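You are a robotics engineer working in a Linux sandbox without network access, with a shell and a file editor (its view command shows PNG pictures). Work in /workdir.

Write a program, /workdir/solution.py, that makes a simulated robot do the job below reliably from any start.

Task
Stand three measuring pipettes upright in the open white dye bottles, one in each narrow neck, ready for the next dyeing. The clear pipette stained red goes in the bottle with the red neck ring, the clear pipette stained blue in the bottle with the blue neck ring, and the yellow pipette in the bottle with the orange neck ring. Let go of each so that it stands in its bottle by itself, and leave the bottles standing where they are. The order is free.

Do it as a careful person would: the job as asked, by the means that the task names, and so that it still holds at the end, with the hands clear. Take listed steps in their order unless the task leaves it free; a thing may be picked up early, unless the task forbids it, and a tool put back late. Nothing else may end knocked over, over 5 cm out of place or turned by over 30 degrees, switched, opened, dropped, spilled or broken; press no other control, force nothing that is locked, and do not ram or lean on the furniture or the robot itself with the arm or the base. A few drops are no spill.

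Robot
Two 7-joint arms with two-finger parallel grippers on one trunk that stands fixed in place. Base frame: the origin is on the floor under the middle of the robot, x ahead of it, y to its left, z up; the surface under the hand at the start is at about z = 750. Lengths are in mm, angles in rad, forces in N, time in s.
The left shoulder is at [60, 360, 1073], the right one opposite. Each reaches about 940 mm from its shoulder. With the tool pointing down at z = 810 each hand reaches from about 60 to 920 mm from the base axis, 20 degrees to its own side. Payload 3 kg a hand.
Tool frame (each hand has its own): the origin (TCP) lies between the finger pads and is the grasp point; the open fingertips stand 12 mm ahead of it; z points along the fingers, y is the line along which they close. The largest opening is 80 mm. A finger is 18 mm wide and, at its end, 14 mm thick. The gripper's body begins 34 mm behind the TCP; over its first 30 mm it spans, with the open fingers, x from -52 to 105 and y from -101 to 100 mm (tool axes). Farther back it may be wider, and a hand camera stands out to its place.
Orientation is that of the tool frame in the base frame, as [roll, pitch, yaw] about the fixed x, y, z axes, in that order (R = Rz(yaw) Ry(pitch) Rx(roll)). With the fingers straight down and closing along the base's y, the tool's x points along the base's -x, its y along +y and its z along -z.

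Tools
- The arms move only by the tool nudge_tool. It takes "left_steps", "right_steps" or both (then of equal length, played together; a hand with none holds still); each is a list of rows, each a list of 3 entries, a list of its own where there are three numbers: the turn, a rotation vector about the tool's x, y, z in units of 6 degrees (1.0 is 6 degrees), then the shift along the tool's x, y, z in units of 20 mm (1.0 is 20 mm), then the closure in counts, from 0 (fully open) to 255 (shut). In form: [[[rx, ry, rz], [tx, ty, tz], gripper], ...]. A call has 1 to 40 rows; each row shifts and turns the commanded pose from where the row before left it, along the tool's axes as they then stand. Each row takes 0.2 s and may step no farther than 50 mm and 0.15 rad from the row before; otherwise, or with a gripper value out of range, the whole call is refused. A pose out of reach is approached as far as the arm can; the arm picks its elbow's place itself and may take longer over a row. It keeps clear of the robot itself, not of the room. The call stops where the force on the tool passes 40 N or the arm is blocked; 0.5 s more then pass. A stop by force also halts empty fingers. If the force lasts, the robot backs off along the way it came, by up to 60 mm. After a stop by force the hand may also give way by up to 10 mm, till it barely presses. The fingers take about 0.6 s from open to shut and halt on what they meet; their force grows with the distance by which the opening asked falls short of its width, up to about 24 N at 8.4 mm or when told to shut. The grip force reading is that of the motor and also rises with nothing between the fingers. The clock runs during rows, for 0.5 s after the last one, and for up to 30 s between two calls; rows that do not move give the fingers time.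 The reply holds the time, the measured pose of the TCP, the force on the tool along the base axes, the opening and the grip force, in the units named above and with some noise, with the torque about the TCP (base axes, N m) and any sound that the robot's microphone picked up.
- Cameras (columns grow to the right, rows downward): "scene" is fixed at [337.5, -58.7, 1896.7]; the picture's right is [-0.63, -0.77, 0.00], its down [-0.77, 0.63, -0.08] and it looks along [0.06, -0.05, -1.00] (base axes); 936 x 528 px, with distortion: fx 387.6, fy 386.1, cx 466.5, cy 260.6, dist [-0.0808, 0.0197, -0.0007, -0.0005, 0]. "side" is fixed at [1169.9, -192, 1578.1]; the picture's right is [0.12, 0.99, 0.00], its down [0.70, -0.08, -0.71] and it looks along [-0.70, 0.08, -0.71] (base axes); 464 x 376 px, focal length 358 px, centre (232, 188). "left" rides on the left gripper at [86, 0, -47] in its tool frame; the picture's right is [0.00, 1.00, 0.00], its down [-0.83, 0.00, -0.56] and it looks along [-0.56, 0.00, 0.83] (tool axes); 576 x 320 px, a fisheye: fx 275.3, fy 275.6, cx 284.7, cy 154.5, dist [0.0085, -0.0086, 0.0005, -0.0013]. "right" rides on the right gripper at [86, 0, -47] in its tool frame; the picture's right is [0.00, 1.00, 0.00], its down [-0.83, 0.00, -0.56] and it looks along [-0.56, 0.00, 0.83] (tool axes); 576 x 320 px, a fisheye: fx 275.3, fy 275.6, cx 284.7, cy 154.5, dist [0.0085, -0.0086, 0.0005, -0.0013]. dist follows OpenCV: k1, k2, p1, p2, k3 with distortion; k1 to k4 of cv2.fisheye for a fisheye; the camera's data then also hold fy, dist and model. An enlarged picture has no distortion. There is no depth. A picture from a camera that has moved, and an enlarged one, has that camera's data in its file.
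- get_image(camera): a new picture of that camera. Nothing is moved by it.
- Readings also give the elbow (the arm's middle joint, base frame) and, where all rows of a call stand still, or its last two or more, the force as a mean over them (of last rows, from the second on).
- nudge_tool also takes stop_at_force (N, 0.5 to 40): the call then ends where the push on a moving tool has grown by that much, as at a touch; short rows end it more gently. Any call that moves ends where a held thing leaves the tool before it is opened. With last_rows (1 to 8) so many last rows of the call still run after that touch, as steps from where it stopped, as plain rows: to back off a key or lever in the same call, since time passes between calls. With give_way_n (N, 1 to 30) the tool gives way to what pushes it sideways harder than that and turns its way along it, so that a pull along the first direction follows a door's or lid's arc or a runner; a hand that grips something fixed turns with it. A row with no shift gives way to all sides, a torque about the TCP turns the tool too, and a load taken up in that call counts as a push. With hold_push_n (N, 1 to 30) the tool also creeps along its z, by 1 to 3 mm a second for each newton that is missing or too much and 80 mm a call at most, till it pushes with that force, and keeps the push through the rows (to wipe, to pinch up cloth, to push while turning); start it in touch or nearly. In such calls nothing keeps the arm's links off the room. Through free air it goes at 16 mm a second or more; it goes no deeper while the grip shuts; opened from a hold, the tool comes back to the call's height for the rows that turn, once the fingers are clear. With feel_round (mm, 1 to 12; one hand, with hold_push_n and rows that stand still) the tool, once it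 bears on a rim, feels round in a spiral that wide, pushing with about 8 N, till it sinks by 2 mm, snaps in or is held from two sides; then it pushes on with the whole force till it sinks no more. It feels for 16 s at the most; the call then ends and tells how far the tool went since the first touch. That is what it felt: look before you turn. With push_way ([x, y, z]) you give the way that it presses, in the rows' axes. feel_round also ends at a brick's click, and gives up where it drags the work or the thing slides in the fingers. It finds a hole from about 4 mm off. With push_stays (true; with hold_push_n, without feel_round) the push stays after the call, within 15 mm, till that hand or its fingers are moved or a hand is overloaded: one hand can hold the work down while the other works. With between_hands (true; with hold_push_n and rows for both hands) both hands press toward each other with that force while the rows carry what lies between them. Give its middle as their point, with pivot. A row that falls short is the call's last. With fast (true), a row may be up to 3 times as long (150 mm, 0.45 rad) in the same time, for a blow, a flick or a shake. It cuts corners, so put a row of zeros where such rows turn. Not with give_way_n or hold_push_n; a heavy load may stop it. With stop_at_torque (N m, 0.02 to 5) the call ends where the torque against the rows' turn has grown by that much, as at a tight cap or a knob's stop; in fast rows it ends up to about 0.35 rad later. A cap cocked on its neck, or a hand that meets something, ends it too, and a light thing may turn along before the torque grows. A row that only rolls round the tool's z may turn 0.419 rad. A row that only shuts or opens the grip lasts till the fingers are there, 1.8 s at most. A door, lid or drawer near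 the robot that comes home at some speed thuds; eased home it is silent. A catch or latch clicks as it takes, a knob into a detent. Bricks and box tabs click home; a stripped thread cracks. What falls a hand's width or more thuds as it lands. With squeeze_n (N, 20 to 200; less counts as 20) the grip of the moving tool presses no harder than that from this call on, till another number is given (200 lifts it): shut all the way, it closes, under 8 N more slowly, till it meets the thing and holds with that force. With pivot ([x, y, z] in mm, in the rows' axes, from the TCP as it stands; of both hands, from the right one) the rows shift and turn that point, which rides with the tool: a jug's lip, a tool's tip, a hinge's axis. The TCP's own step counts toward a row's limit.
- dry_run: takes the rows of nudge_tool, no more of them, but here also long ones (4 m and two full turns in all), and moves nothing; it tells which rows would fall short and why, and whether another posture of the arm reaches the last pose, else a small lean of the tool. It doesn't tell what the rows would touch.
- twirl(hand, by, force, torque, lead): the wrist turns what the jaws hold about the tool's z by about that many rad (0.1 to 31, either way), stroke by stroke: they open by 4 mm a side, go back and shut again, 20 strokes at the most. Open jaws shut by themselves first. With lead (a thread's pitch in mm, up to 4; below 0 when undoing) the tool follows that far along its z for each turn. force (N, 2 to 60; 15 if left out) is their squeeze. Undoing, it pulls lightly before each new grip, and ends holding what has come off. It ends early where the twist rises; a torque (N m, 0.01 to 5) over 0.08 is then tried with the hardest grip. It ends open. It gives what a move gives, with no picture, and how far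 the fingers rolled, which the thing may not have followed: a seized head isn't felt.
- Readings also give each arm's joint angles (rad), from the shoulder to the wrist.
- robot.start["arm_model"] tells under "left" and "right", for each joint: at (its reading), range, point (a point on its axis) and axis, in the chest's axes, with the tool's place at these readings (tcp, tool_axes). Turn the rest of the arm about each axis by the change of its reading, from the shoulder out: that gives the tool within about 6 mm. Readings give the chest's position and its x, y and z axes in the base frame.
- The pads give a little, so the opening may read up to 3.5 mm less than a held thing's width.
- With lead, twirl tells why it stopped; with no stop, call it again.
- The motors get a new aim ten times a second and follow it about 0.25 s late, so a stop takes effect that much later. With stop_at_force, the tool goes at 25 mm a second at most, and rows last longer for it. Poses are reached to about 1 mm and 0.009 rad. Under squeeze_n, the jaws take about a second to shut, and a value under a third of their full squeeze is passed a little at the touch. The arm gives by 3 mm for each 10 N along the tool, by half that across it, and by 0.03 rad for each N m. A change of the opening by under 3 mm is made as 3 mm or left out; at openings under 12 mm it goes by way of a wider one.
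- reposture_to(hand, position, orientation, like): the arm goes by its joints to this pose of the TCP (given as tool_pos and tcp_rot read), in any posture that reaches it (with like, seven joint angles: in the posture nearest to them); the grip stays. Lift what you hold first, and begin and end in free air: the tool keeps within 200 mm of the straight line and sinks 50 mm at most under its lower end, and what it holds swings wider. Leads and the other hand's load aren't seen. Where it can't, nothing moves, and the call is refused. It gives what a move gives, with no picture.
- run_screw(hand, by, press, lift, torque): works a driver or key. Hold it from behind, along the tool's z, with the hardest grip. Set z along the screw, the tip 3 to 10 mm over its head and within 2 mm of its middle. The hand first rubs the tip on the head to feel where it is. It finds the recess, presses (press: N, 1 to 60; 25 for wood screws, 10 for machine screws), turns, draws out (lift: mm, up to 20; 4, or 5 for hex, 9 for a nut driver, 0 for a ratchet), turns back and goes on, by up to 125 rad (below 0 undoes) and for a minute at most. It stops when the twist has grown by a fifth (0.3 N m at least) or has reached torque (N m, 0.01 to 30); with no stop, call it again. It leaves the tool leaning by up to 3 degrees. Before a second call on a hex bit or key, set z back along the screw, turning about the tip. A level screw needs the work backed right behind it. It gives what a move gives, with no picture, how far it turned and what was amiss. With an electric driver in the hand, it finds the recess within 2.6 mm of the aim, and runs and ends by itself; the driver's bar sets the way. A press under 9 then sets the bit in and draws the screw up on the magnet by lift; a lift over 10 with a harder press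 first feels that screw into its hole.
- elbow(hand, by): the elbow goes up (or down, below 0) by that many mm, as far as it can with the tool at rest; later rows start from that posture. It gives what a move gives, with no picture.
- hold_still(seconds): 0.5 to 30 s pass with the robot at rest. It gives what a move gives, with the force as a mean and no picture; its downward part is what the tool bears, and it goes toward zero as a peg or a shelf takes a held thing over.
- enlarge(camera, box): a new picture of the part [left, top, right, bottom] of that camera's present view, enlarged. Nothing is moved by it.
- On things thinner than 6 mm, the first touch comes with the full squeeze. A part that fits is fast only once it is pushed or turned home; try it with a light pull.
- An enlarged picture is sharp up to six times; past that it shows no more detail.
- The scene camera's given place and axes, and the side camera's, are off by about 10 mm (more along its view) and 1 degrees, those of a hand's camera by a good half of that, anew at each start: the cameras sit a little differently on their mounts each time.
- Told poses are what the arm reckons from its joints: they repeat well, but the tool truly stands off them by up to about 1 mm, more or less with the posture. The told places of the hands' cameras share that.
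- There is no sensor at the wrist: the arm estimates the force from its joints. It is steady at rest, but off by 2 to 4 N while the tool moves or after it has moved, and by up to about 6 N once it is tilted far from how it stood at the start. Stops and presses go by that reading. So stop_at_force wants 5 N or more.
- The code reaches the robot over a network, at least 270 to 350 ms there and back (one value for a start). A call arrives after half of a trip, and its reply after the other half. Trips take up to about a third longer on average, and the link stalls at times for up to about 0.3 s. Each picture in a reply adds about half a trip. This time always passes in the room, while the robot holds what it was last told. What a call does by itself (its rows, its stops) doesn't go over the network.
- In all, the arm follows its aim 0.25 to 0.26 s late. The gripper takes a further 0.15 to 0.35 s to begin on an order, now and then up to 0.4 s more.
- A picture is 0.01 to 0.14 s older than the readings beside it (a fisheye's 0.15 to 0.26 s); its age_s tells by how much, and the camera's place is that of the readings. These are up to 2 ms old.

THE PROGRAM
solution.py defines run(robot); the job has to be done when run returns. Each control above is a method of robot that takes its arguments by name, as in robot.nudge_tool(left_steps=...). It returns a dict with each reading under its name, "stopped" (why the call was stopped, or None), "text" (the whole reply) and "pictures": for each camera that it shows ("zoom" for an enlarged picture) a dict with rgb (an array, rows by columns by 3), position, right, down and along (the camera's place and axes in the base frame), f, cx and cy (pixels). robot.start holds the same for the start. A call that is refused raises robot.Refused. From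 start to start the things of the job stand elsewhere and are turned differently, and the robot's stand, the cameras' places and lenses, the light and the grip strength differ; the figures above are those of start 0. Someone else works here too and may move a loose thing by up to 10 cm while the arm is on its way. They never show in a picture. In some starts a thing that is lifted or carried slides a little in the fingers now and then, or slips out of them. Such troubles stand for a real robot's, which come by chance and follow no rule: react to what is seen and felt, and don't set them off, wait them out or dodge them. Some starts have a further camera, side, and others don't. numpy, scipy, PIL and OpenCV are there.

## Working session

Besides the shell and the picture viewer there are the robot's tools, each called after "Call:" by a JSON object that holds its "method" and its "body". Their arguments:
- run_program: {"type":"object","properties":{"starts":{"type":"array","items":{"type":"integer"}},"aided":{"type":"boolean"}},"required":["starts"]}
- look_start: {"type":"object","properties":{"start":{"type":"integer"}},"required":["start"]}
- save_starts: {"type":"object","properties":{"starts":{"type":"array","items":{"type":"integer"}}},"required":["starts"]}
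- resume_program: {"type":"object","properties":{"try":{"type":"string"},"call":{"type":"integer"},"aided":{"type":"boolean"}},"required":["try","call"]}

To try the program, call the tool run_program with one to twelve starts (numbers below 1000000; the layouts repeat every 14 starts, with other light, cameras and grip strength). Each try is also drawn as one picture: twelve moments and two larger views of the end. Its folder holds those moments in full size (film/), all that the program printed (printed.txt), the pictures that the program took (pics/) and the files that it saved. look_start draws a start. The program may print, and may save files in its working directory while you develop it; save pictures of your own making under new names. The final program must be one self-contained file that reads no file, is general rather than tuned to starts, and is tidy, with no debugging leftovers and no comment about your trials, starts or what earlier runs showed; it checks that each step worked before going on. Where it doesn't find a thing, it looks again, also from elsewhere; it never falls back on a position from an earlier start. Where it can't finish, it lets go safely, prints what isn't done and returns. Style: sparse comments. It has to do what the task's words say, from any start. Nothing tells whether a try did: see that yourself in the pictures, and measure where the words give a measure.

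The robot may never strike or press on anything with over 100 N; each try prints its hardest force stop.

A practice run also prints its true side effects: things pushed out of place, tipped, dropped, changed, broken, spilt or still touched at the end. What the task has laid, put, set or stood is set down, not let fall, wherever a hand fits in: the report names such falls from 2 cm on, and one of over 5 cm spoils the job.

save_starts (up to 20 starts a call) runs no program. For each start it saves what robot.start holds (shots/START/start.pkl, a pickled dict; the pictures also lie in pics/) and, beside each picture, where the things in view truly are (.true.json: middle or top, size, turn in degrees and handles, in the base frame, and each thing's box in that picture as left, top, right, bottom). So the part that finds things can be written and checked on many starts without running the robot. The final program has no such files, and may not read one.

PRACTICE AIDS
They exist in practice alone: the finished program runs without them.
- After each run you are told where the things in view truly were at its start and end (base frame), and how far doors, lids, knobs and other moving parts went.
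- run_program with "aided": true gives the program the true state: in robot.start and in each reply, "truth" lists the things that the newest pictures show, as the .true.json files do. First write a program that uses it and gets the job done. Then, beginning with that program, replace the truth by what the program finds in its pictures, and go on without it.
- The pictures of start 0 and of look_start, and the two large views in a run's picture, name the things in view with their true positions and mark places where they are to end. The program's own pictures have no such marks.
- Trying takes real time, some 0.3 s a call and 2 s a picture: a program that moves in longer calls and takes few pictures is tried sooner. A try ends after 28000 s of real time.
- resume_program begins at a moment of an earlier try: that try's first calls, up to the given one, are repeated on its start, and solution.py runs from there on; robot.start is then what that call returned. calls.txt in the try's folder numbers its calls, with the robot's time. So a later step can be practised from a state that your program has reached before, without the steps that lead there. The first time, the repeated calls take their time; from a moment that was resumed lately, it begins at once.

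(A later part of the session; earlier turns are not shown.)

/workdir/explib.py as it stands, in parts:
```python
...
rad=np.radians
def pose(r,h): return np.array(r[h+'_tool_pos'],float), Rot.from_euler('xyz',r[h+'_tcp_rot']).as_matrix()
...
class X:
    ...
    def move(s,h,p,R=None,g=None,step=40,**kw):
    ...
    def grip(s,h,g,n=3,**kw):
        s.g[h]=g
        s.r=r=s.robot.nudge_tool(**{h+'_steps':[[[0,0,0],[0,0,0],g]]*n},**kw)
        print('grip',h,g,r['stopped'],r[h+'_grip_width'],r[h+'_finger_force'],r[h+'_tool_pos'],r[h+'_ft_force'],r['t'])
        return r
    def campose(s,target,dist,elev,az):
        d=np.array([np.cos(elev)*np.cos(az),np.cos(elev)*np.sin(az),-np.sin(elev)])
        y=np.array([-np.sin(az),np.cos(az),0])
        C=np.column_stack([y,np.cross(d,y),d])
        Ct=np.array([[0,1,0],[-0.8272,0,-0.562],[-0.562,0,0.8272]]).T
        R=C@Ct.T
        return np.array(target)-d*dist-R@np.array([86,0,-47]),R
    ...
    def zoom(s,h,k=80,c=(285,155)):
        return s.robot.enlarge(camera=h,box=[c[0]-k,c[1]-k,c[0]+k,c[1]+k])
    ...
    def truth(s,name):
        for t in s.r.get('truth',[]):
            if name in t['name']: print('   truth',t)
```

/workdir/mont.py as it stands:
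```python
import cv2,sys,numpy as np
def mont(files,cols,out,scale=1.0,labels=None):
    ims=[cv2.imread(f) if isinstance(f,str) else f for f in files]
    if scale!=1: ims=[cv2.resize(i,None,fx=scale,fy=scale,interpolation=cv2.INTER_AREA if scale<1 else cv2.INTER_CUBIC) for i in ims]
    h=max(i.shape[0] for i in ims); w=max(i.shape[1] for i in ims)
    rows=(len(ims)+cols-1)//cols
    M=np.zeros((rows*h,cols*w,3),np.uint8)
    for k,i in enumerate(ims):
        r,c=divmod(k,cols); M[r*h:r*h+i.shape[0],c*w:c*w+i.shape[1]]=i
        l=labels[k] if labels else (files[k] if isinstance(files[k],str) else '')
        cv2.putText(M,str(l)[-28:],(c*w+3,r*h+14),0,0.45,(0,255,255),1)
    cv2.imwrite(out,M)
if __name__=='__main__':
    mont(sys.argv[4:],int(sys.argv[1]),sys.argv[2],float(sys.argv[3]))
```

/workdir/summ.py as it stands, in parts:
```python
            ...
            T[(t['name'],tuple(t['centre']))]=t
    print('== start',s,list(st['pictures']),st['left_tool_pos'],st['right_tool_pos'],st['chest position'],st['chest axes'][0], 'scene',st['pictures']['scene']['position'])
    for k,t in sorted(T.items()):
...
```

View /workdir/v/a.png

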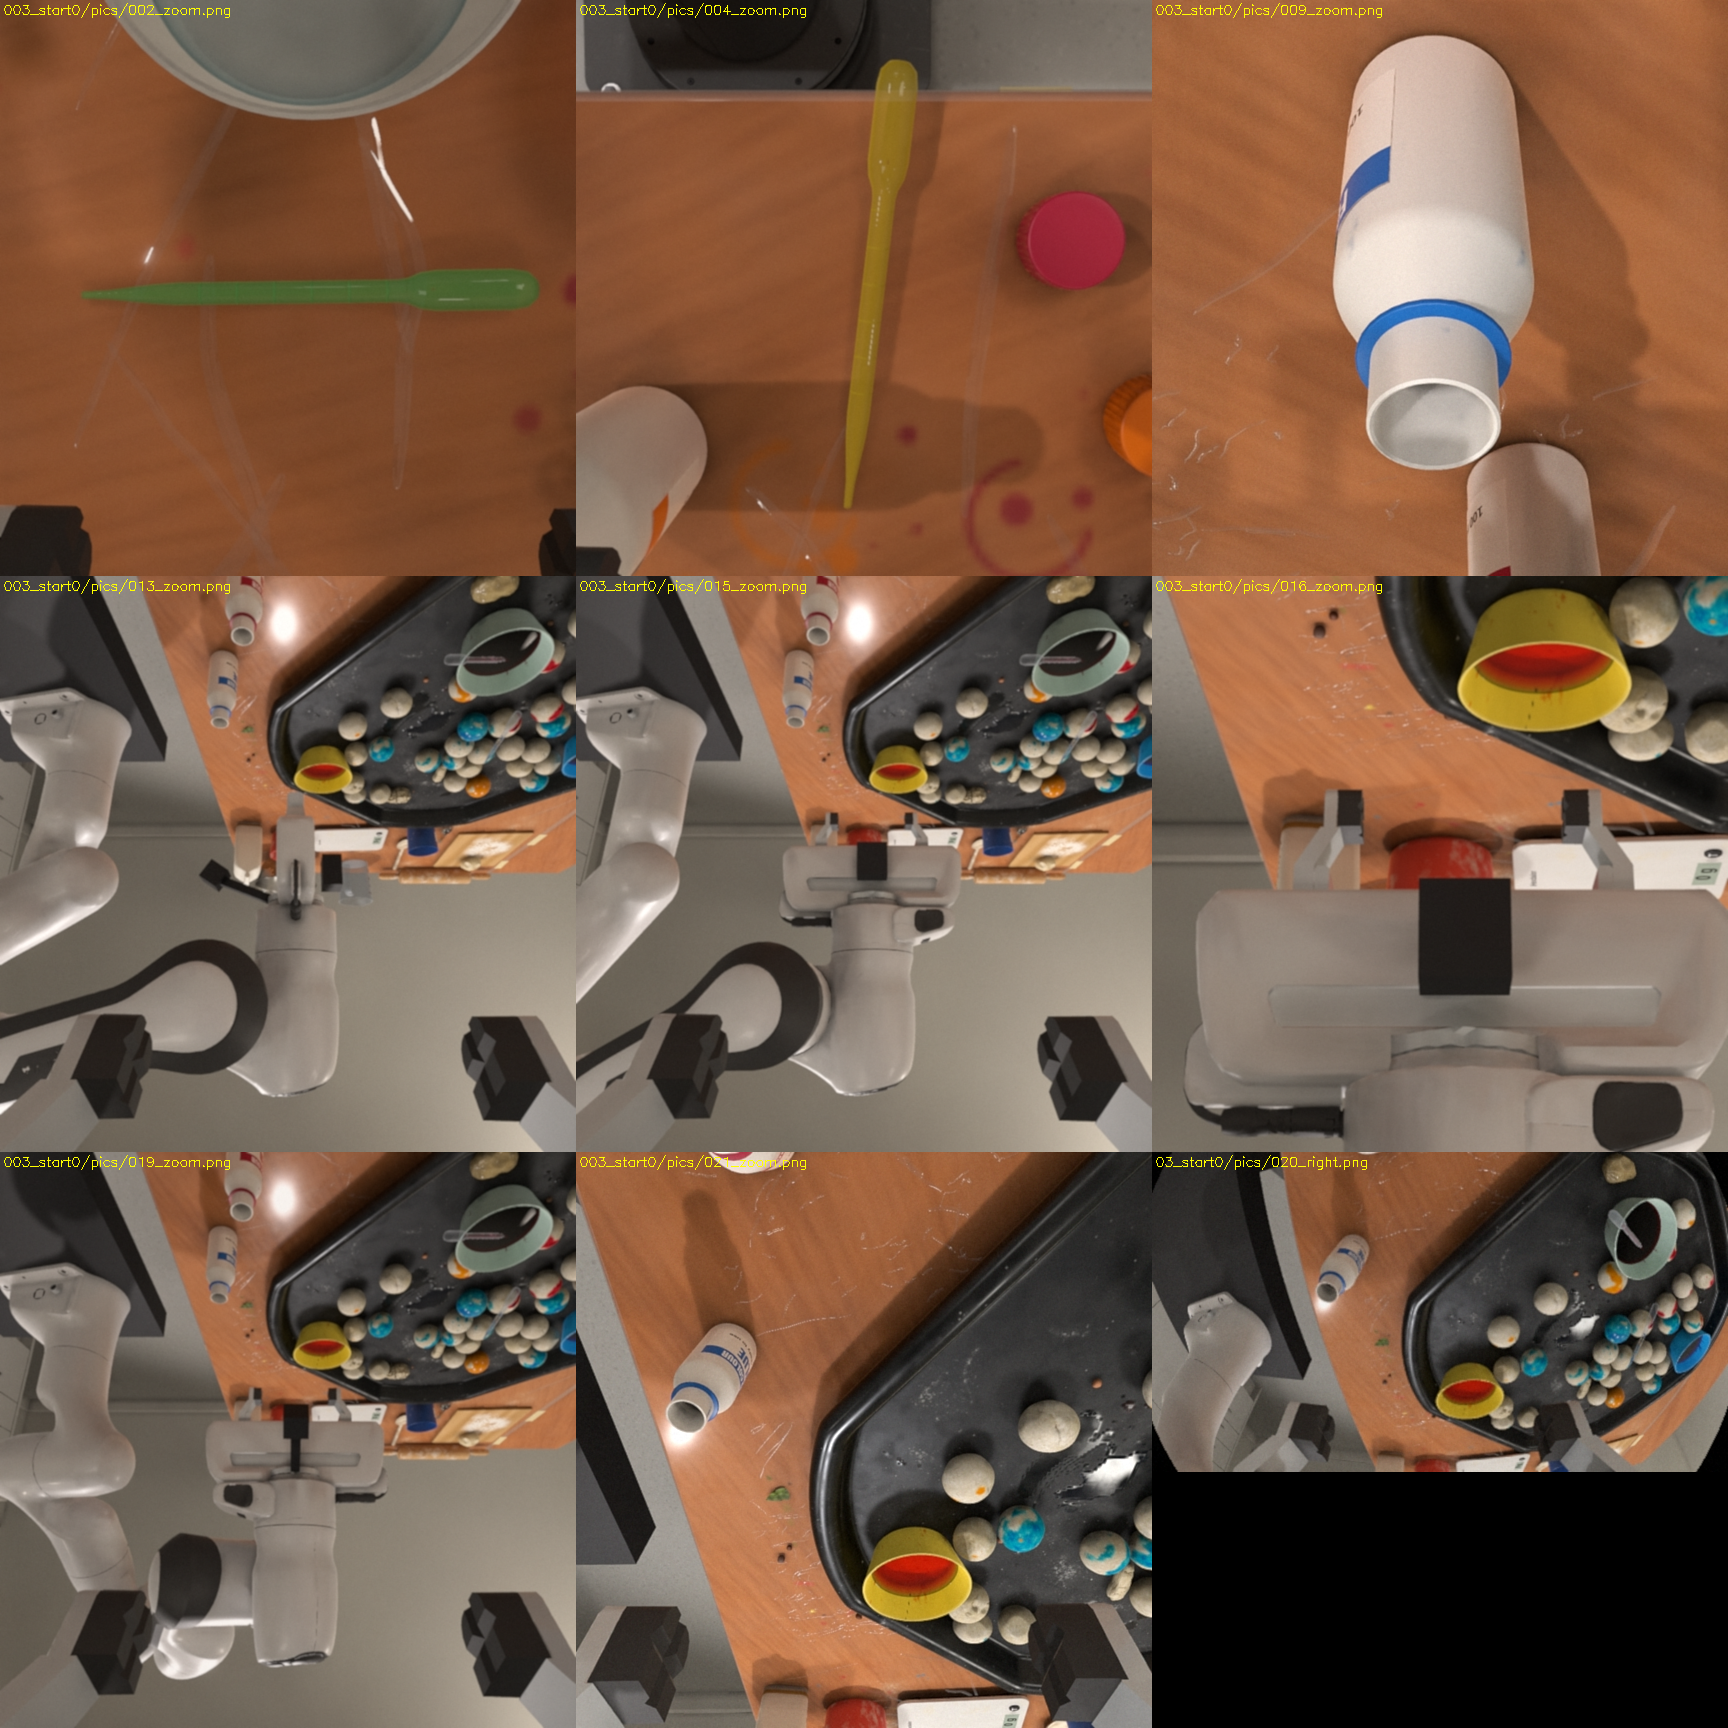

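```bash
cd /workdir; cat > ortho.py <<'E'
import cv2,json,numpy as np
def load(f):
    c=json.load(open(f+'.json')); c={k:(np.array(v) if isinstance(v,list) else v) for k,v in c.items()}; c['bgr']=cv2.imread(f+'.png'); return c
def proj(c,P):
    d=P-c['position']; z=d@c['along']
    return np.stack([c['cx']+c['f']*(d@c['right'])/z,c['cy']+c['f']*(d@c['down'])/z],-1)
def plane(c,o,u,v,ur,vr,s,grid=20):
    U,V=np.meshgrid(np.arange(ur[0],ur[1],1/s),np.arange(vr[0],vr[1],1/s))
    P=np.array(o)+U[...,None]*np.array(u)+V[...,None]*np.array(v)
    q=proj(c,P).astype(np.float32)
    im=cv2.remap(c['bgr'],q[...,0],q[...,1],cv2.INTER_CUBIC)
    if grid:
        ov=im.copy()
        for a in range(int(np.ceil(ur[0]/grid))*grid,ur[1],grid):
            x=int((a-ur[0])*s); cv2.line(ov,(x,0),(x,im.shape[0]),(0,255,0),1); cv2.putText(ov,str(a),(x+1,30),0,0.4,(255,0,0),1)
        for a in range(int(np.ceil(vr[0]/grid))*grid,vr[1],grid):
            y=int((a-vr[0])*s); cv2.line(ov,(0,y),(im.shape[1],y),(0,255,0),1); cv2.putText(ov,str(a),(0,y-1),0,0.4,(255,0,0),1)
        im=cv2.addWeighted(im,0.4,ov,0.6,0)
    return im
E
python3 - <<'E'
from ortho import *
from mont import mont
d='runs/003_start0/pics/'
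a=plane(load(d+'013_zoom'),[450,-150,1050],[-1,0,0],[0,0,-1],(-80,200),(-330,30),2.2)
b=plane(load(d+'015_zoom'),[450,-150,1050],[-1,0,0],[0,0,-1],(-130,150),(-330,30),2.2)
c=plane(load(d+'016_zoom'),[450,-150,1050],[-1,0,0],[0,0,-1],(-75,75),(-80,30),4,10)
mont([a,b,c],3,'v/a.png')
y=np.radians(101)
e=plane(load(d+'002_zoom'),[587,168,756],[np.cos(y),np.sin(y),0],[np.sin(y),-np.cos(y),0],(-85,85),(-15,15),10,5)
y=np.radians(93)
f=plane(load('runs/002_start0/pics/002_zoom'),[822,-335,800],[np.cos(y),np.sin(y),0],[0.82,0,0.57],(-85,85),(-15,15),10,0)
y=np.radians(154);t=np.radians(24);u=np.array([np.cos(y)*np.cos(t),np.sin(y)*np.cos(t),np.sin(t)]);cc=load('runs/002_start0/pics/004_zoom');v=np.cross(cc['along'],u);v/=np.linalg.norm(v)
g=plane(cc,[707,-148,801],u,v,(-85,85),(-15,15),10,0)
mont([e,f,g],1,'v/b.png')
E
```

```text
(no output)
```

View /workdir/v/a.png

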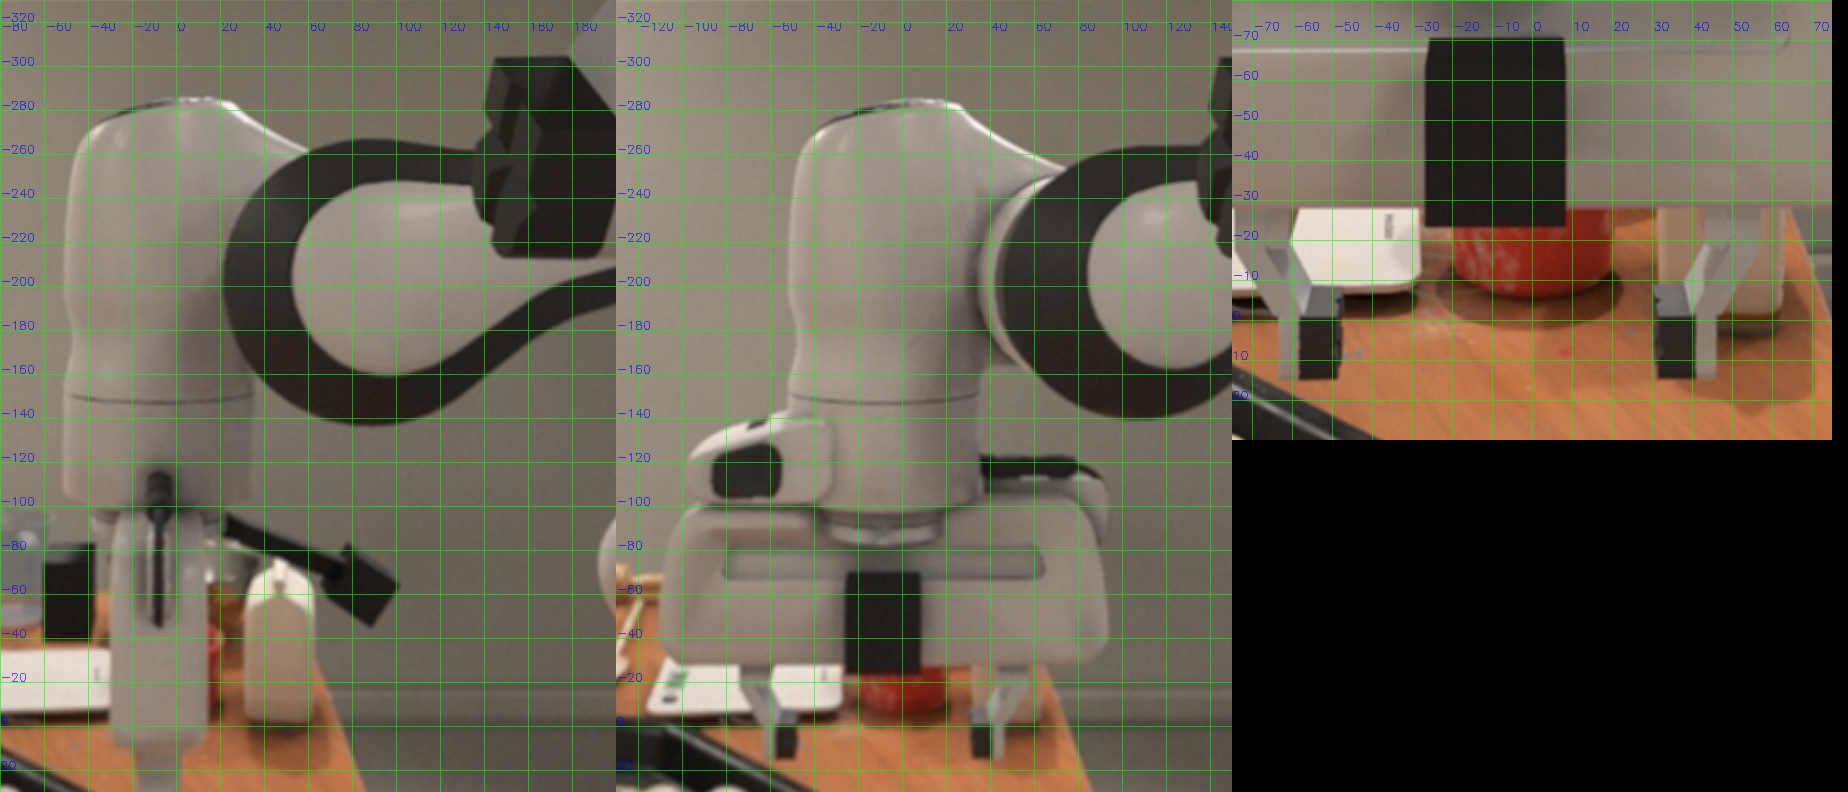

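View /workdir/v/b.png

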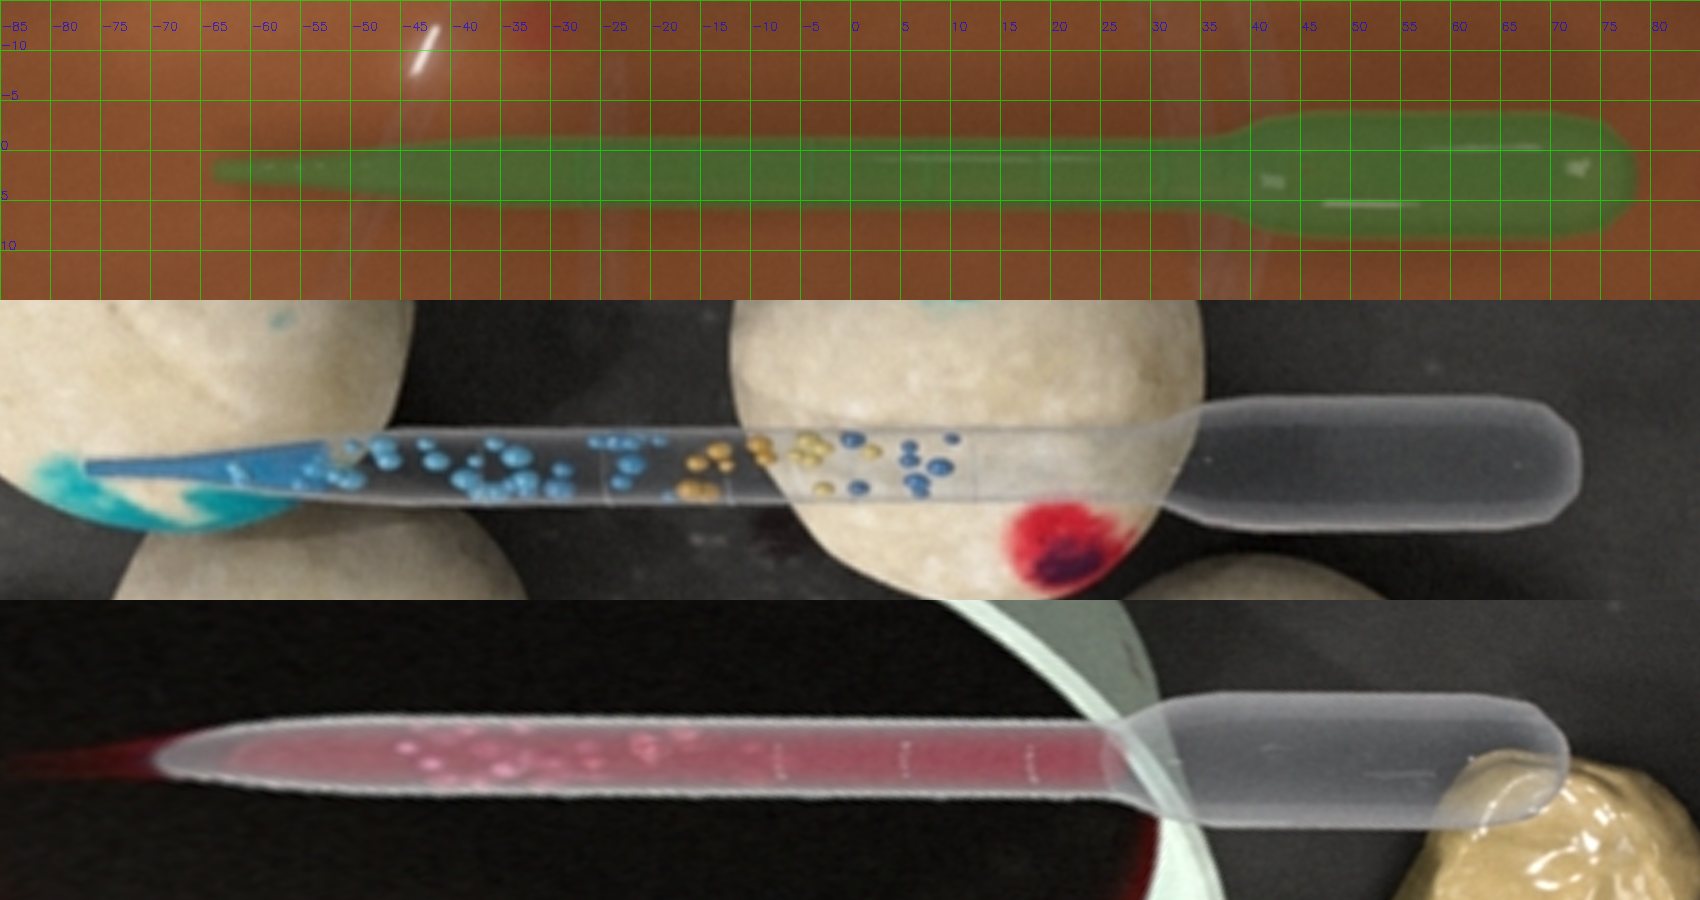

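```bash
cd /workdir; cat > kin.py <<'E'
import numpy as np
from scipy.spatial.transform import Rotation as Rot
def unit(v): v=np.asarray(v,float); return v/np.linalg.norm(v,axis=-1,keepdims=True)
def skew(a): return np.array([[0,-a[2],a[1]],[a[2],0,-a[0]],[-a[1],a[0],0]])
class Chain:
    def __init__(s,start,side):
        m=start['arm_model'][side]; o=np.array(start['chest position']); A=np.array(start['chest axes']).T
        s.at=np.array(m['at']); s.lo,s.hi=np.array(m['range']).T
        s.point=np.array(m['point'])@A.T+o; s.axis=unit(np.array(m['axis'])@A.T)
        s.tcp=A@m['tcp']+o; s.R=Rot.from_matrix(A@np.array(m['tool_axes']).T).as_matrix()
        s.K=np.array([skew(a) for a in s.axis])
    def fk(s,q):
        q=np.atleast_2d(q); n=len(q); R=np.tile(np.eye(3),(n,1,1)); t=np.zeros((n,3)); P=[];A=[]
        for i in range(7):
            P.append(R@s.point[i]+t); A.append(R@s.axis[i])
            d=(q[:,i]-s.at[i])[:,None,None]
            R=R@(np.eye(3)+np.sin(d)*s.K[i]+(1-np.cos(d))*(s.K[i]@s.K[i]))
            t=P[-1]-R@s.point[i]
        return R@s.tcp+t,R@s.R,np.stack(P,1),np.stack(A,1)
    def ik(s,p,R,q,margin=0.1,iters=60):
        q=np.array(q,float)
        for _ in range(iters):
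            p1,R1,P,A=s.fk(q)
            e=np.concatenate([(p-p1)/300,Rot.from_matrix(R@R1.transpose(0,2,1)).as_rotvec()],1)
            J=np.concatenate([np.cross(A,p1[:,None]-P)/300,A],2).transpose(0,2,1)
            dq=(J.transpose(0,2,1)@np.linalg.solve(J@J.transpose(0,2,1)+2e-3*np.eye(6),e[...,None]))[...,0]
            dq*=np.minimum(1,0.4/(np.abs(dq).max(1,keepdims=True)+1e-9))
            q=np.clip(q+dq,s.lo+margin,s.hi-margin)
        return q,np.linalg.norm(e,axis=1)*300
def grasp_R(d,alpha,roll):
    d=unit(d); y=unit(np.cross([0,0,1],d)); up=np.cross(d,y)
    up=Rot.from_rotvec(d*roll).apply(up)
    z=np.cos(alpha)*d-np.sin(alpha)*up; x=np.sin(alpha)*d+np.cos(alpha)*up
    return np.column_stack([x,np.cross(z,x),z])
E
python3 - <<'E'
from kin import *
import pickle
st=pickle.load(open('shots/0/start.pkl','rb'))
C={h:Chain(st,h) for h in('left','right')}
rng=np.random.default_rng(0)
def feas(h,p,R):
    c=C[h]; q0=c.at+rng.normal(size=(12,7))*0.7
    q,e=c.ik(p,R,np.clip(q0,c.lo,c.hi)); 
    ok=e<1.5
    if not ok.any(): return '  .  '
    P=c.fk(q[ok])[2]
    return '%5.0f'%(P[:,3,2].max())
for cen in ([922,-186,800],[872,-136,800],[822,-335,800]):
  for u in (55,0):
    ax=np.array([np.cos(np.radians(93)),np.sin(np.radians(93)),0])
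    p=cen+ax*u
    print(cen,u,'rolls -10..70')
    for al in (45,60,75,90,105,120):
        print(al,[feas('right',p,grasp_R(-ax,np.radians(al),np.radians(r))) for r in range(-10,71,10)])
print(grasp_R(-ax,np.radians(90),0.5))
E
```

```text
[922, -186, 800] 55 rolls -10..70
45 ['  .  ', '  .  ', '  .  ', '  .  ', '  .  ', '  .  ', '  .  ', '  .  ', '  .  ']
60 ['  .  ', '  .  ', '  .  ', '  .  ', '  .  ', '  .  ', '  .  ', '  .  ', '  .  ']
75 ['  .  ', '  .  ', '  .  ', '  .  ', '  .  ', ' 1004', ' 1042', ' 1045', ' 1047']
90 ['  .  ', '  .  ', '  .  ', '  .  ', '  .  ', ' 1050', ' 1050', ' 1028', ' 1026']
105 ['  .  ', '  .  ', '  .  ', '  .  ', ' 1008', ' 1053', ' 1045', ' 1014', '  .  ']
120 ['  .  ', '  .  ', '  .  ', '  .  ', '  .  ', ' 1042', ' 1042', '  .  ', ' 1039']
[922, -186, 800] 0 rolls -10..70
45 ['  .  ', '  .  ', '  .  ', '  .  ', '  .  ', '  .  ', '  .  ', '  .  ', '  .  ']
60 ['  .  ', '  .  ', '  .  ', '  .  ', '  .  ', '  .  ', ' 1031', ' 1045', ' 1046']
75 ['  .  ', '  .  ', '  .  ', '  .  ', '  .  ', ' 1063', ' 1070', ' 1069', ' 1071']
90 ['  .  ', '  .  ', '  .  ', '  .  ', ' 1055', ' 1073', ' 1067', ' 1039', ' 1028']
105 ['  .  ', '  .  ', '  .  ', '  .  ', ' 1054', ' 1073', ' 1062', ' 1038', '  .  ']
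120 ['  .  ', '  .  ', '  .  ', '  .  ', ' 1028', ' 1064', ' 1063', ' 1043', ' 1038']
[872, -136, 800] 55 rolls -10..70
45 ['  .  ', '  .  ', '  .  ', '  .  ', '  .  ', '  .  ', '  .  ', '  .  ', '  .  ']
60 ['  .  ', '  .  ', '  .  ', '  .  ', '  .  ', ' 1037', ' 1066', ' 1070', ' 1072']
75 ['  .  ', '  .  ', '  .  ', '  .  ', ' 1080', ' 1099', ' 1107', ' 1108', ' 1107']
90 ['  .  ', '  .  ', '  .  ', ' 1073', ' 1106', ' 1113', ' 1105', ' 1102', ' 1110']
105 ['  .  ', '  .  ', '  .  ', ' 1091', ' 1112', ' 1102', ' 1094', ' 1070', '  .  ']
120 ['  .  ', '  .  ', '  .  ', ' 1086', ' 1107', ' 1081', ' 1106', ' 1039', ' 1091']
[872, -136, 800] 0 rolls -10..70
45 ['  .  ', '  .  ', '  .  ', '  .  ', '  .  ', '  .  ', ' 1001', ' 1033', ' 1035']
60 ['  .  ', '  .  ', '  .  ', '  .  ', ' 1063', ' 1095', ' 1105', ' 1108', ' 1104']
75 ['  .  ', '  .  ', '  .  ', ' 1077', ' 1114', ' 1125', ' 1125', ' 1128', ' 1126']
90 ['  .  ', '  .  ', '  .  ', ' 1108', ' 1126', ' 1130', ' 1117', ' 1107', ' 1125']
105 ['  .  ', '  .  ', ' 1051', ' 1116', ' 1130', ' 1126', ' 1107', ' 1090', '  .  ']
120 ['  .  ', '  .  ', ' 1048', ' 1106', ' 1113', ' 1126', ' 1064', ' 1127', ' 1103']
[822, -335, 800] 55 rolls -10..70
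45 ['  .  ', ' 1087', ' 1132', ' 1155', ' 1168', ' 1176', ' 1178', ' 1176', ' 1169']
60 ['  .  ', ' 1131', ' 1165', ' 1186', ' 1195', ' 1199', ' 1200', ' 1199', ' 1195']
75 [' 1065', ' 1153', ' 1184', ' 1200', ' 1204', ' 1201', ' 1202', ' 1205', ' 1205']
90 [' 1091', ' 1162', ' 1192', ' 1204', ' 1205', ' 1196', ' 1181', '  .  ', '  .  ']
105 [' 1094', ' 1159', ' 1188', ' 1202', ' 1201', ' 1198', ' 1166', ' 1198', ' 1206']
120 [' 1080', ' 1146', ' 1173', ' 1191', ' 1189', ' 1134', ' 1195', ' 1068', ' 1172']
[822, -335, 800] 0 rolls -10..70
45 ['  .  ', ' 1113', ' 1146', ' 1166', ' 1178', ' 1183', ' 1185', ' 1183', ' 1178']
60 [' 1068', ' 1143', ' 1174', ' 1191', ' 1199', ' 1202', ' 1203', ' 1194', ' 1187']
75 [' 1090', ' 1158', ' 1189', ' 1203', ' 1205', ' 1200', ' 1200', ' 1201', ' 1206']
90 [' 1094', ' 1163', ' 1192', ' 1205', ' 1206', ' 1196', ' 1177', '  .  ', '  .  ']
105 [' 1082', ' 1157', ' 1187', ' 1202', ' 1201', ' 1181', ' 1150', ' 1193', ' 1200']
120 [' 1039', ' 1137', ' 1171', ' 1186', ' 1110', ' 1200', ' 1202', ' 1037', '  .  ']
[[ 5.23359562e-02 -8.76379865e-01  4.78768503e-01]
 [-9.98629535e-01 -4.59291226e-02  2.50911940e-02]
 [ 5.37364338e-17 -4.79425539e-01 -8.77582562e-01]]
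```

```bash
cd /workdir; cat >> explib.py <<'E'
def repo(x,C,h,p,R,seed=None):
    c=C[h]; rng=np.random.default_rng(0); qn=np.array(x.r[h+'_joint angles'])
    q0=np.vstack([qn,c.at+rng.normal(size=(40,7))*0.7])
    q,e=c.ik(np.array(p,float),R,np.clip(q0,c.lo,c.hi),margin=0.15)
    P=c.fk(q)[2]
    cost=e*10+np.abs(q-qn).sum(1)*0.3-P[:,3,2]/100
    k=np.argmin(cost)
    x.r=r=x.robot.reposture_to(hand=h,position=[float(v) for v in p],orientation=list(Rot.from_matrix(R).as_euler('xyz')),like=list(q[k]))
    p1,R1=pose(r,h)
    print('repo',h,np.round(p),'ikerr',e[k].round(1),'err',(p1-p).round(1),Rot.from_matrix(R.T@R1).as_rotvec().round(3),'dq',(np.array(r[h+'_joint angles'])-q[k]).round(2),q[k].round(2),r['stopped'],r['t'])
def axis(yaw,tilt):
    y,t=rad(yaw),rad(tilt); return np.array([np.cos(y)*np.cos(t),np.sin(y)*np.cos(t),np.sin(t)])
def Rz(a): return Rot.from_euler('z',a,degrees=True).as_matrix()
E
cat kin.py explib.py > solution.py; cat >> solution.py <<'E'
def run(robot):
    x=X(robot); C={h:Chain(robot.start,h) for h in('left','right')}
    D=np.diag([-1.,1,-1])
    repo(x,C,'left',[450,380,1150],D)
    ax=axis(154,24); g=np.array([707,-148,801])+ax*56
    R=grasp_R(-ax,rad(45),0)
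    x.g['right']=150
    repo(x,C,'right',g-R[:,2]*100,R); x.grip('right',150)
    x.move('right',g-R[:,2]*3,R,stop_at_force=6); x.zoom('right',110,(285,200))
    x.grip('right',255,8,squeeze_n=20); x.zoom('right',110,(285,200)); x.truth('red-st')
    x.move('right',g+ax*60+[0,0,20],R,step=10); x.move('right',g+ax*60+[0,0,200],R)
    x.zoom('right',110,(285,200)); x.truth('red-st')
    R2=grasp_R([1,0,0],rad(45),0); R2=Rot.from_euler('y',90,degrees=True).as_matrix()@R2; R2=Rz(200)@R2
    B=np.array([390,-50,866.]); off=-R2[:,2]*3
    repo(x,C,'right',B+[0,0,130+20]+off,R2)
    repo(x,C,'left',*x.campose(B+[0,0,60],330,rad(30),rad(-70)))
    x.zoom('left',90); x.truth('red-st'); x.zoom('right',130,(285,170))
    x.move('right',B+[0,0,130-30]+off,R2,stop_at_force=6); x.zoom('left',90); x.truth('red-st')
    x.move('right',B+[0,0,14]+off,R2,stop_at_force=5,step=5); x.zoom('left',90); x.truth('red-st')
    x.grip('right',100,4); x.zoom('left',90); x.truth('red-st')
    x.move('right',B+[0,0,14]-R2[:,2]*100,R2); x.zoom('left',90); x.truth('red-st'); x.zoom('right',130,(285,170))
    repo(x,C,'left',[450,380,1150],D)
    ax=axis(93,0); g=np.array([822,-335,800])-ax*28
    R=grasp_R(-ax,rad(90),rad(10))
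    repo(x,C,'right',[600,-300,1100],R)
    repo(x,C,'right',g-R[:,2]*100,R); x.grip('right',180)
    x.move('right',g-R[:,2]*5,R,stop_at_force=6); x.zoom('right',110,(285,200))
    x.grip('right',255,8,squeeze_n=20); x.zoom('right',110,(285,200)); x.truth('blue-st')
    x.move('right',g+[-60,0,150],R); x.zoom('right',110,(285,200)); x.truth('blue-st')
    H=np.array([550,-50,980.]); ax=unit([0,1,1]); R=grasp_R(-ax,rad(90),0)
    repo(x,C,'right',H-R[:,2]*5,R)
    zr=-ax; yr=R[:,2]; RL=np.column_stack([np.cross(yr,zr),yr,zr])
    if RL[0,0]>0: RL=RL@Rz(180)
    G=H+ax*(28+60)
    repo(x,C,'left',G-zr*80,RL); x.grip('left',140); x.zoom('left',130,(285,170)); x.truth('blue-st')
    x.move('left',G,RL,stop_at_force=6); x.zoom('left',130,(285,170)); robot.get_image(camera='side')
    x.grip('left',255,8,squeeze_n=20); print(x.r['right_ft_force']); x.zoom('left',130,(285,170)); x.truth('blue-st')
    x.grip('right',140,4)
    x.move('right',H-R[:,2]*120,R); x.zoom('left',130,(285,170)); x.zoom('right',130,(285,170));  x.truth('blue-st')
E
```

```text
(no output)
```

Call:
{"method": "run_program", "body": {"starts": [0], "aided": true}}

```text
start 0: the program ran to its end; ended at 84 s after 46 calls; force stops 0; side effects: pipette is still touched; pipette bulb is still touched; something was spilt; picture: runs/004_start0/film.png
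truly, at the start (base frame, mm): red-stained pipette middle [707.0, -148.0, 801.0], turned 154.0 degrees; dye bottle middle [390.0, -50.0, 808.0], turned 90.0 degrees; blue-stained pipette middle [822.0, -335.0, 800.0], turned 93.0 degrees; dye bottle middle [340.0, -200.0, 808.0], turned 90.0 degrees; yellow pipette middle [316.0, 149.0, 755.0], turned 173.0 degrees; dye bottle middle [370.0, 70.0, 808.0], turned 90.0 degrees; orange-dotted dough ball middle [555.0, -330.0, 774.0], turned 90.0 degrees; blue-patched dough ball middle [622.0, -401.0, 775.0], turned 90.0 degrees; orange-flecked dough ball middle [575.0, -418.0, 774.0], turned 90.0 degrees; split dough ball middle [621.0, -269.0, 774.0], turned 90.0 degrees; plastic bowl middle [510.0, -460.0, 780.0], turned 90.0 degrees; blue-striped dough ball middle [726.0, -440.0, 775.0], turned 90.0 degrees; dented dough ball middle [580.0, -529.0, 776.0], turned 90.0 degrees; green pipette middle [587.0, 168.0, 755.0], turned 101.0 degrees; speckled dough ball middle [770.0, -386.0, 775.0], turned 90.0 degrees; plastic bowl middle [485.0, 150.0, 777.0], turned 90.0 degrees
truly, at the end (base frame, mm): red-stained pipette middle [344.0, -165.0, 754.0], turned 34.0 degrees; dye bottle middle [390.0, -50.0, 808.0], turned 90.0 degrees; blue-stained pipette middle [551.0, -30.0, 1000.0], turned 90.0 degrees; dye bottle middle [340.0, -200.0, 808.0], turned 90.0 degrees; yellow pipette middle [316.0, 149.0, 755.0], turned 173.0 degrees; dye bottle middle [370.0, 70.0, 808.0], turned 90.0 degrees; blue-stained pipette bulb middle [548.0, 8.0, 1038.0], slid to 0.6 (shut 0.0, open 6.0); plastic bowl middle [485.0, 150.0, 777.0], turned 90.0 degrees; wet dough lump middle [696.0, -69.0, 763.0]; split dough ball middle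 [621.0, -269.0, 774.0], turned 90.0 degrees; green pipette middle [587.0, 168.0, 755.0], turned 101.0 degrees; red-stained pipette bulb middle [391.0, -137.0, 759.0], slid to -0.0 (shut 0.0, open 6.0); plastic bowl middle [740.0, -154.0, 780.0], turned 90.0 degrees; orange and pink dough ball middle [721.0, -230.0, 775.0], turned 90.0 degrees; orange-dotted dough ball middle [555.0, -330.0, 774.0], turned 90.0 degrees; green pipette bulb middle [573.0, 220.0, 757.0], slid to -0.0 (shut 0.0, open 6.0)
truly, parts that move: spray bottle trigger turns from 0 (shut) to 20 (open) degrees: -0 at the start, -0 to -0 on the way, -0 at the end; red-stained pipette bulb slides from 0 (shut) to 6 (open) mm: -0 at the start, -0 to 6 on the way, -0 at the end; blue-stained pipette bulb slides from 0 (shut) to 6 (open) mm: -0 at the start, -0 to 0.6 on the way, 0.6 at the end; green pipette bulb slides from 0 (shut) to 6 (open) mm: -0 at the start, -0 to -0 on the way, -0 at the end
 -363.2, 804.9] [1.3, 1.0, -0.2] 59.4
   truth {'name': 'blue-stained pipette', 'centre': [823.0, -335.0, 800.0], 'size': [148.0, 10.0, 13.0], 'yaw': 93.0, 'tilt': 2, 'foot_top_z': [794.0, 807.0]}
move right [ 763.5 -363.   950. ] err [ 0.1 -0.1  0.4] [-0.002 -0.    -0.001] None 61.6 w 6.4 22.0 F [-0.4, 1.3, 0.1] [-0.019, 0.513, 0.014, 1.714, 0.005, 0.742, -1.634]
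   truth {'name': 'blue-stained pipette', 'centre': [764.0, -335.0, 946.0], 'size': [148.0, 10.0, 13.0], 'yaw': 93.0, 'tilt': 2, 'foot_top_z': [939.0, 953.0]}
   truth {'name': 'blue-striped dough ball', 'centre': [726.0, -440.0, 775.0], 'size': [51.0, 51.0, 44.0], 'yaw': 90.0, 'tilt': 0, 'foot_top_z': [753.0, 797.0]}
repo right [550. -54. 984.] ikerr 429.1 err [0.2 0.1 0.4] [ 0.002 -0.002  0.   ] dq [-1.01 -0.8  -1.4  -0.19 -1.56  1.19  1.48] [ 1.35  0.93  1.5   2.43  2.71 -0.43 -3.5 ] None 64.6
repo left [ 550.   69. 1099.] ikerr 209.3 err [-0.5 -0.1 -0.3] [0.001 0.001 0.001] dq [-2.51  0.14  2.23 -0.72 -1.55  1.55  3.2 ] [ 1.48 -0.38 -0.92  2.89  2.71 -0.43 -3.5 ] None 68.6
grip left 140 None 35.8 0.0 [549.7, 68.6, 1098.7] [0.5, 0.0, -0.8] 70.6
   truth {'name': 'blue-stained pipette', 'centre': [552.0, -30.0, 1000.0], 'size': [148.0, 10.0, 13.0], 'yaw': 90.0, 'tilt': 46, 'foot_top_z': [942.0, 1058.0]}
move left [ 550.    12.2 1042.2] err [ 0.4  0.2 -0.2] [0.001 0.001 0.001] None 75.0 w 35.8 0.0 F [1.3, 0.1, 2.3] [-1.419, -0.311, 1.813, 2.14, 1.318, 1.031, -0.36]
grip left 255 None 13.2 19.6 [550.6, 12.6, 1042.3] [1.1, 0.1, 2.1] 79.3
[2.2, -0.1, -1.7]
   truth {'name': 'blue-stained pipette', 'centre': [552.0, -30.0, 1000.0], 'size': [148.0, 10.0, 13.0], 'yaw': 90.0, 'tilt': 45, 'foot_top_z': [943.0, 1057.0]}
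   truth {'name': 'blue-stained pipette bulb', 'centre': [548.0, 8.0, 1038.0], 'handles': [[544.0, 8.0, 1038.0]], 'moves': 'slides', 'axis': [1.0, 0.06, -0.06], 'now': 0.5, 'shut_open': [0.0, 6.0]}
grip right 140 None 36.7 0.0 [550.1, -53.1, 983.6] [2.4, -0.2, -1.5] 81.8
move right [ 550.  -134.9 1064.9] err [ 0.  -0.6 -0.4] [0.002 0.    0.   ] None 83.2 w 36.7 0.1 F [2.1, -0.6, -1.0] [0.234, -0.068, 0.005, 2.274, 0.972, 0.981, -1.922]
   truth {'name': 'blue-stained pipette', 'centre': [551.0, -30.0, 1000.0], 'size': [148.0, 10.0, 13.0], 'yaw': 90.0, 'tilt': 45, 'foot_top_z': [943.0, 1057.0]}
   truth {'name': 'blue-stained pipette bulb', 'centre': [548.0, 8.0, 1038.0], 'handles': [[544.0, 8.0, 1038.0]], 'moves': 'slides', 'axis': [1.0, 0.05, -0.05], 'now': 0.6, 'shut_open': [0.0, 6.0]}
```

```bash
cd /workdir; grep -v "dough\|blue-st" runs/004_start0/printed.txt | head -48 | sed "s/'size': \[148.0, 10.0, 13.0\], //; s/'name': //; s/'moves': 'slides', //; s/, 'shut_open.*//" | cut -c1-220; python3 mont.py 5 v/a.png 0.62 $(ls runs/004_start0/pics/*zoom*.png | head -20)
```

```text
repo left [ 450  380 1150] ikerr 55.2 err [-1.1  0.3 -0.1] [-0.002 -0.005 -0.002] dq [ 0.4   0.95  0.46 -0.5  -0.11  0.06  0.95] [ 0.18 -1.58 -0.97  2.89 -0.2   1.27 -0.72] None 2.2
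repo right [ 629. -110.  917.] ikerr 683.5 err [0.2 0.7 0.1] [ 0.003  0.001 -0.004] dq [-0.4  -0.92 -0.79  1.48 -1.45 -0.    0.23] [-0.12  1.58  1.87  0.54  0.24  0.92 -1.67] None 5.2
grip right 150 None 32.8 0.1 [629.0, -109.4, 917.1] [0.6, 0.5, -1.1] 7.2
move right [ 660.1 -125.1  826.6] err [-0.7 -0.8 -0.1] [ 0.002  0.    -0.002] None 11.9 w 32.8 0.0 F [0.5, 1.6, -0.6] [-0.405, 0.852, 0.892, 1.909, -1.393, 0.85, -1.384]
grip right 255 None 6.7 23.7 [659.5, -126.0, 826.6] [0.6, 1.7, -0.4] 15.9
   truth {'red-stained pipette', 'centre': [708.0, -151.0, 803.0], 'yaw': 154.0, 'tilt': 18, 'foot_top_z': [774.0, 833.0]}
   truth {'red-stained pipette bulb', 'centre': [663.0, -127.0, 820.0], 'handles': [[661.0, -131.0, 820.0]], 'axis': [0.43, 0.9, -0.01], 'now': 6.0
move right [ 611.8 -101.5  868.2] err [0.4 0.7 0.1] [-0.005  0.    -0.002] None 18.6 w 6.7 23.9 F [0.7, -0.1, -0.4] [-0.438, 0.71, 0.986, 2.042, -1.3, 0.876, -1.337]
move right [ 611.8 -101.5 1048.2] err [-0.3 -1.1  0. ] [-0.001 -0.004  0.005] None 20.4 w 6.7 23.9 F [-1.1, 1.7, -1.3] [-0.747, 0.456, 1.381, 2.005, -0.915, 1.044, -1.627]
   truth {'red-stained pipette', 'centre': [661.0, -128.0, 1025.0], 'yaw': 154.0, 'tilt': 19, 'foot_top_z': [995.0, 1055.0]}
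   truth {'red-stained pipette bulb', 'centre': [615.0, -104.0, 1042.0], 'handles': [[614.0, -108.0, 1042.0]], 'axis': [0.43, 0.9, -0.03], 'now': 6.0
repo right [ 388.  -51. 1018.] ikerr 217.8 err [-0.   0.   0.2] [0.004 0.003 0.   ] dq [-1.11 -0.32 -1.64 -0.    1.5   0.31 -1.68] [ 1.04 -0.19  2.71  2.89 -1.01 -0.43  1.93] None 28.0
repo left [ 326.  127. 1086.] ikerr 514.5 err [-0.1  0.4  0.1] [-0.001  0.002 -0.004] dq [-2.39  0.69  1.42 -0.03  0.61  1.31  2.47] [ 2.71 -1.58 -1.11  2.89  0.06 -0.43 -3.5 ] None 30.8
   truth {'red-stained pipette', 'centre': [386.0, -49.0, 958.0], 'yaw': 17.0, 'tilt': 84, 'foot_top_z': [884.0, 1032.0]}
   truth {'red-stained pipette bulb', 'centre': [392.0, -49.0, 1012.0], 'handles': [[391.0, -46.0, 1012.0]], 'axis': [0.32, -0.95, 0.0], 'now': 6.0
move right [388.  -50.7 968.1] err [-0.1  0.7 31.4] [-0.001 -0.004  0.002] stopped in row 2 (right hand): the force on the tool changed by as much as was asked; the commanded pose now lies on the row's line, as far along
   truth {'red-stained pipette', 'centre': [386.0, -49.0, 940.0], 'yaw': 17.0, 'tilt': 84, 'foot_top_z': [865.0, 1014.0]}
   truth {'red-stained pipette bulb', 'centre': [392.0, -49.0, 993.0], 'handles': [[391.0, -45.0, 993.0]], 'axis': [0.32, -0.95, 0.0], 'now': 6.0
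move right [388.  -50.7 882.1] err [1.000e-01 8.000e-01 1.173e+02] [-0.001 -0.004  0.002] stopped in row 2 (right hand): the force on the tool changed by as much as was asked; the commanded pose now lies on the row's lin
   truth {'red-stained pipette', 'centre': [386.0, -49.0, 940.0], 'yaw': 18.0, 'tilt': 83, 'foot_top_z': [865.0, 1014.0]}
   truth {'red-stained pipette bulb', 'centre': [392.0, -49.0, 993.0], 'handles': [[391.0, -45.0, 993.0]], 'axis': [0.33, -0.95, 0.0], 'now': 6.0
grip right 100 None 48.2 0.1 [388.0, -50.5, 999.5] [-0.1, 2.0, -0.3] 37.9
   truth {'red-stained pipette', 'centre': [344.0, -165.0, 754.0], 'yaw': 34.0, 'tilt': 135, 'foot_top_z': [743.0, 765.0]}
   truth {'red-stained pipette bulb', 'centre': [391.0, -137.0, 759.0], 'handles': [[392.0, -140.0, 762.0]], 'axis': [-0.37, 0.6, -0.71], 'now': -0.0
move right [323.6 -74.2 950.7] err [-0.2 -0.6  0.3] [-0.001  0.     0.   ] None 39.8 w 48.2 0.0 F [1.7, 2.5, 0.6] [-0.079, -0.398, 1.375, 3.03, 0.798, -0.363, 0.199]
   truth {'red-stained pipette', 'centre': [344.0, -165.0, 754.0], 'yaw': 34.0, 'tilt': 135, 'foot_top_z': [743.0, 765.0]}
   truth {'red-stained pipette bulb', 'centre': [391.0, -137.0, 759.0], 'handles': [[392.0, -140.0, 762.0]], 'axis': [-0.37, 0.6, -0.71], 'now': -0.0
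repo left [ 450  380 1150] ikerr 55.2 err [ 0.  -0.1  0.2] [-0.001 -0.003  0.002] dq [ 0.4   0.95  0.46 -0.5  -0.1   0.06  0.95] [ 0.18 -1.58 -0.97  2.89 -0.2   1.27 -0.72] None 43.5
repo right [ 600 -300 1100] ikerr 475.9 err [ 0.  -0.3 -0.1] [ 0.001  0.002 -0.002] dq [-1.93 -0.47  1.05  0.4   0.14  0.45  1.94] [ 1.57  0.33 -0.59  1.78 -0.07  0.45 -3.5 ] None 46.8
repo right [ 806. -364.  898.] ikerr 576.3 err [-0.1  0.2 -0.4] [ 0.002 -0.004 -0.001] dq [ 1.23 -0.86 -1.86  1.26  1.58  1.16  1.85] [-1.23  1.58  1.86  0.25 -1.56 -0.43 -3.5 ] None 49.4
grip right 180 None 23.2 0.1 [805.8, -363.9, 898.1] [-1.0, 1.9, -1.3] 51.4
move right [ 822.6 -363.   804.9] err [ 0.  -0.4 -0.2] [-0.004  0.003 -0.003] None 55.9 w 23.2 0.1 F [1.5, 1.1, -0.1] [-0.003, 0.934, -0.002, 1.386, 0.012, 0.651, -1.639]
grip right 255 None 6.4 21.5 [822.5, -363.2, 804.9] [1.3, 1.0, -0.2] 59.4
move right [ 763.5 -363.   950. ] err [ 0.1 -0.1  0.4] [-0.002 -0.    -0.001] None 61.6 w 6.4 22.0 F [-0.4, 1.3, 0.1] [-0.019, 0.513, 0.014, 1.714, 0.005, 0.742, -1.634]
repo right [550. -54. 984.] ikerr 429.1 err [0.2 0.1 0.4] [ 0.002 -0.002  0.   ] dq [-1.01 -0.8  -1.4  -0.19 -1.56  1.19  1.48] [ 1.35  0.93  1.5   2.43  2.71 -0.43 -3.5 ] None 64.6
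repo left [ 550.   69. 1099.] ikerr 209.3 err [-0.5 -0.1 -0.3] [0.001 0.001 0.001] dq [-2.51  0.14  2.23 -0.72 -1.55  1.55  3.2 ] [ 1.48 -0.38 -0.92  2.89  2.71 -0.43 -3.5 ] None 68.6
grip left 140 None 35.8 0.0 [549.7, 68.6, 1098.7] [0.5, 0.0, -0.8] 70.6
move left [ 550.    12.2 1042.2] err [ 0.4  0.2 -0.2] [0.001 0.001 0.001] None 75.0 w 35.8 0.0 F [1.3, 0.1, 2.3] [-1.419, -0.311, 1.813, 2.14, 1.318, 1.031, -0.36]
grip left 255 None 13.2 19.6 [550.6, 12.6, 1042.3] [1.1, 0.1, 2.1] 79.3
[2.2, -0.1, -1.7]
grip right 140 None 36.7 0.0 [550.1, -53.1, 983.6] [2.4, -0.2, -1.5] 81.8
move right [ 550.  -134.9 1064.9] err [ 0.  -0.6 -0.4] [0.002 0.    0.   ] None 83.2 w 36.7 0.1 F [2.1, -0.6, -1.0] [0.234, -0.068, 0.005, 2.274, 0.972, 0.981, -1.922]
```

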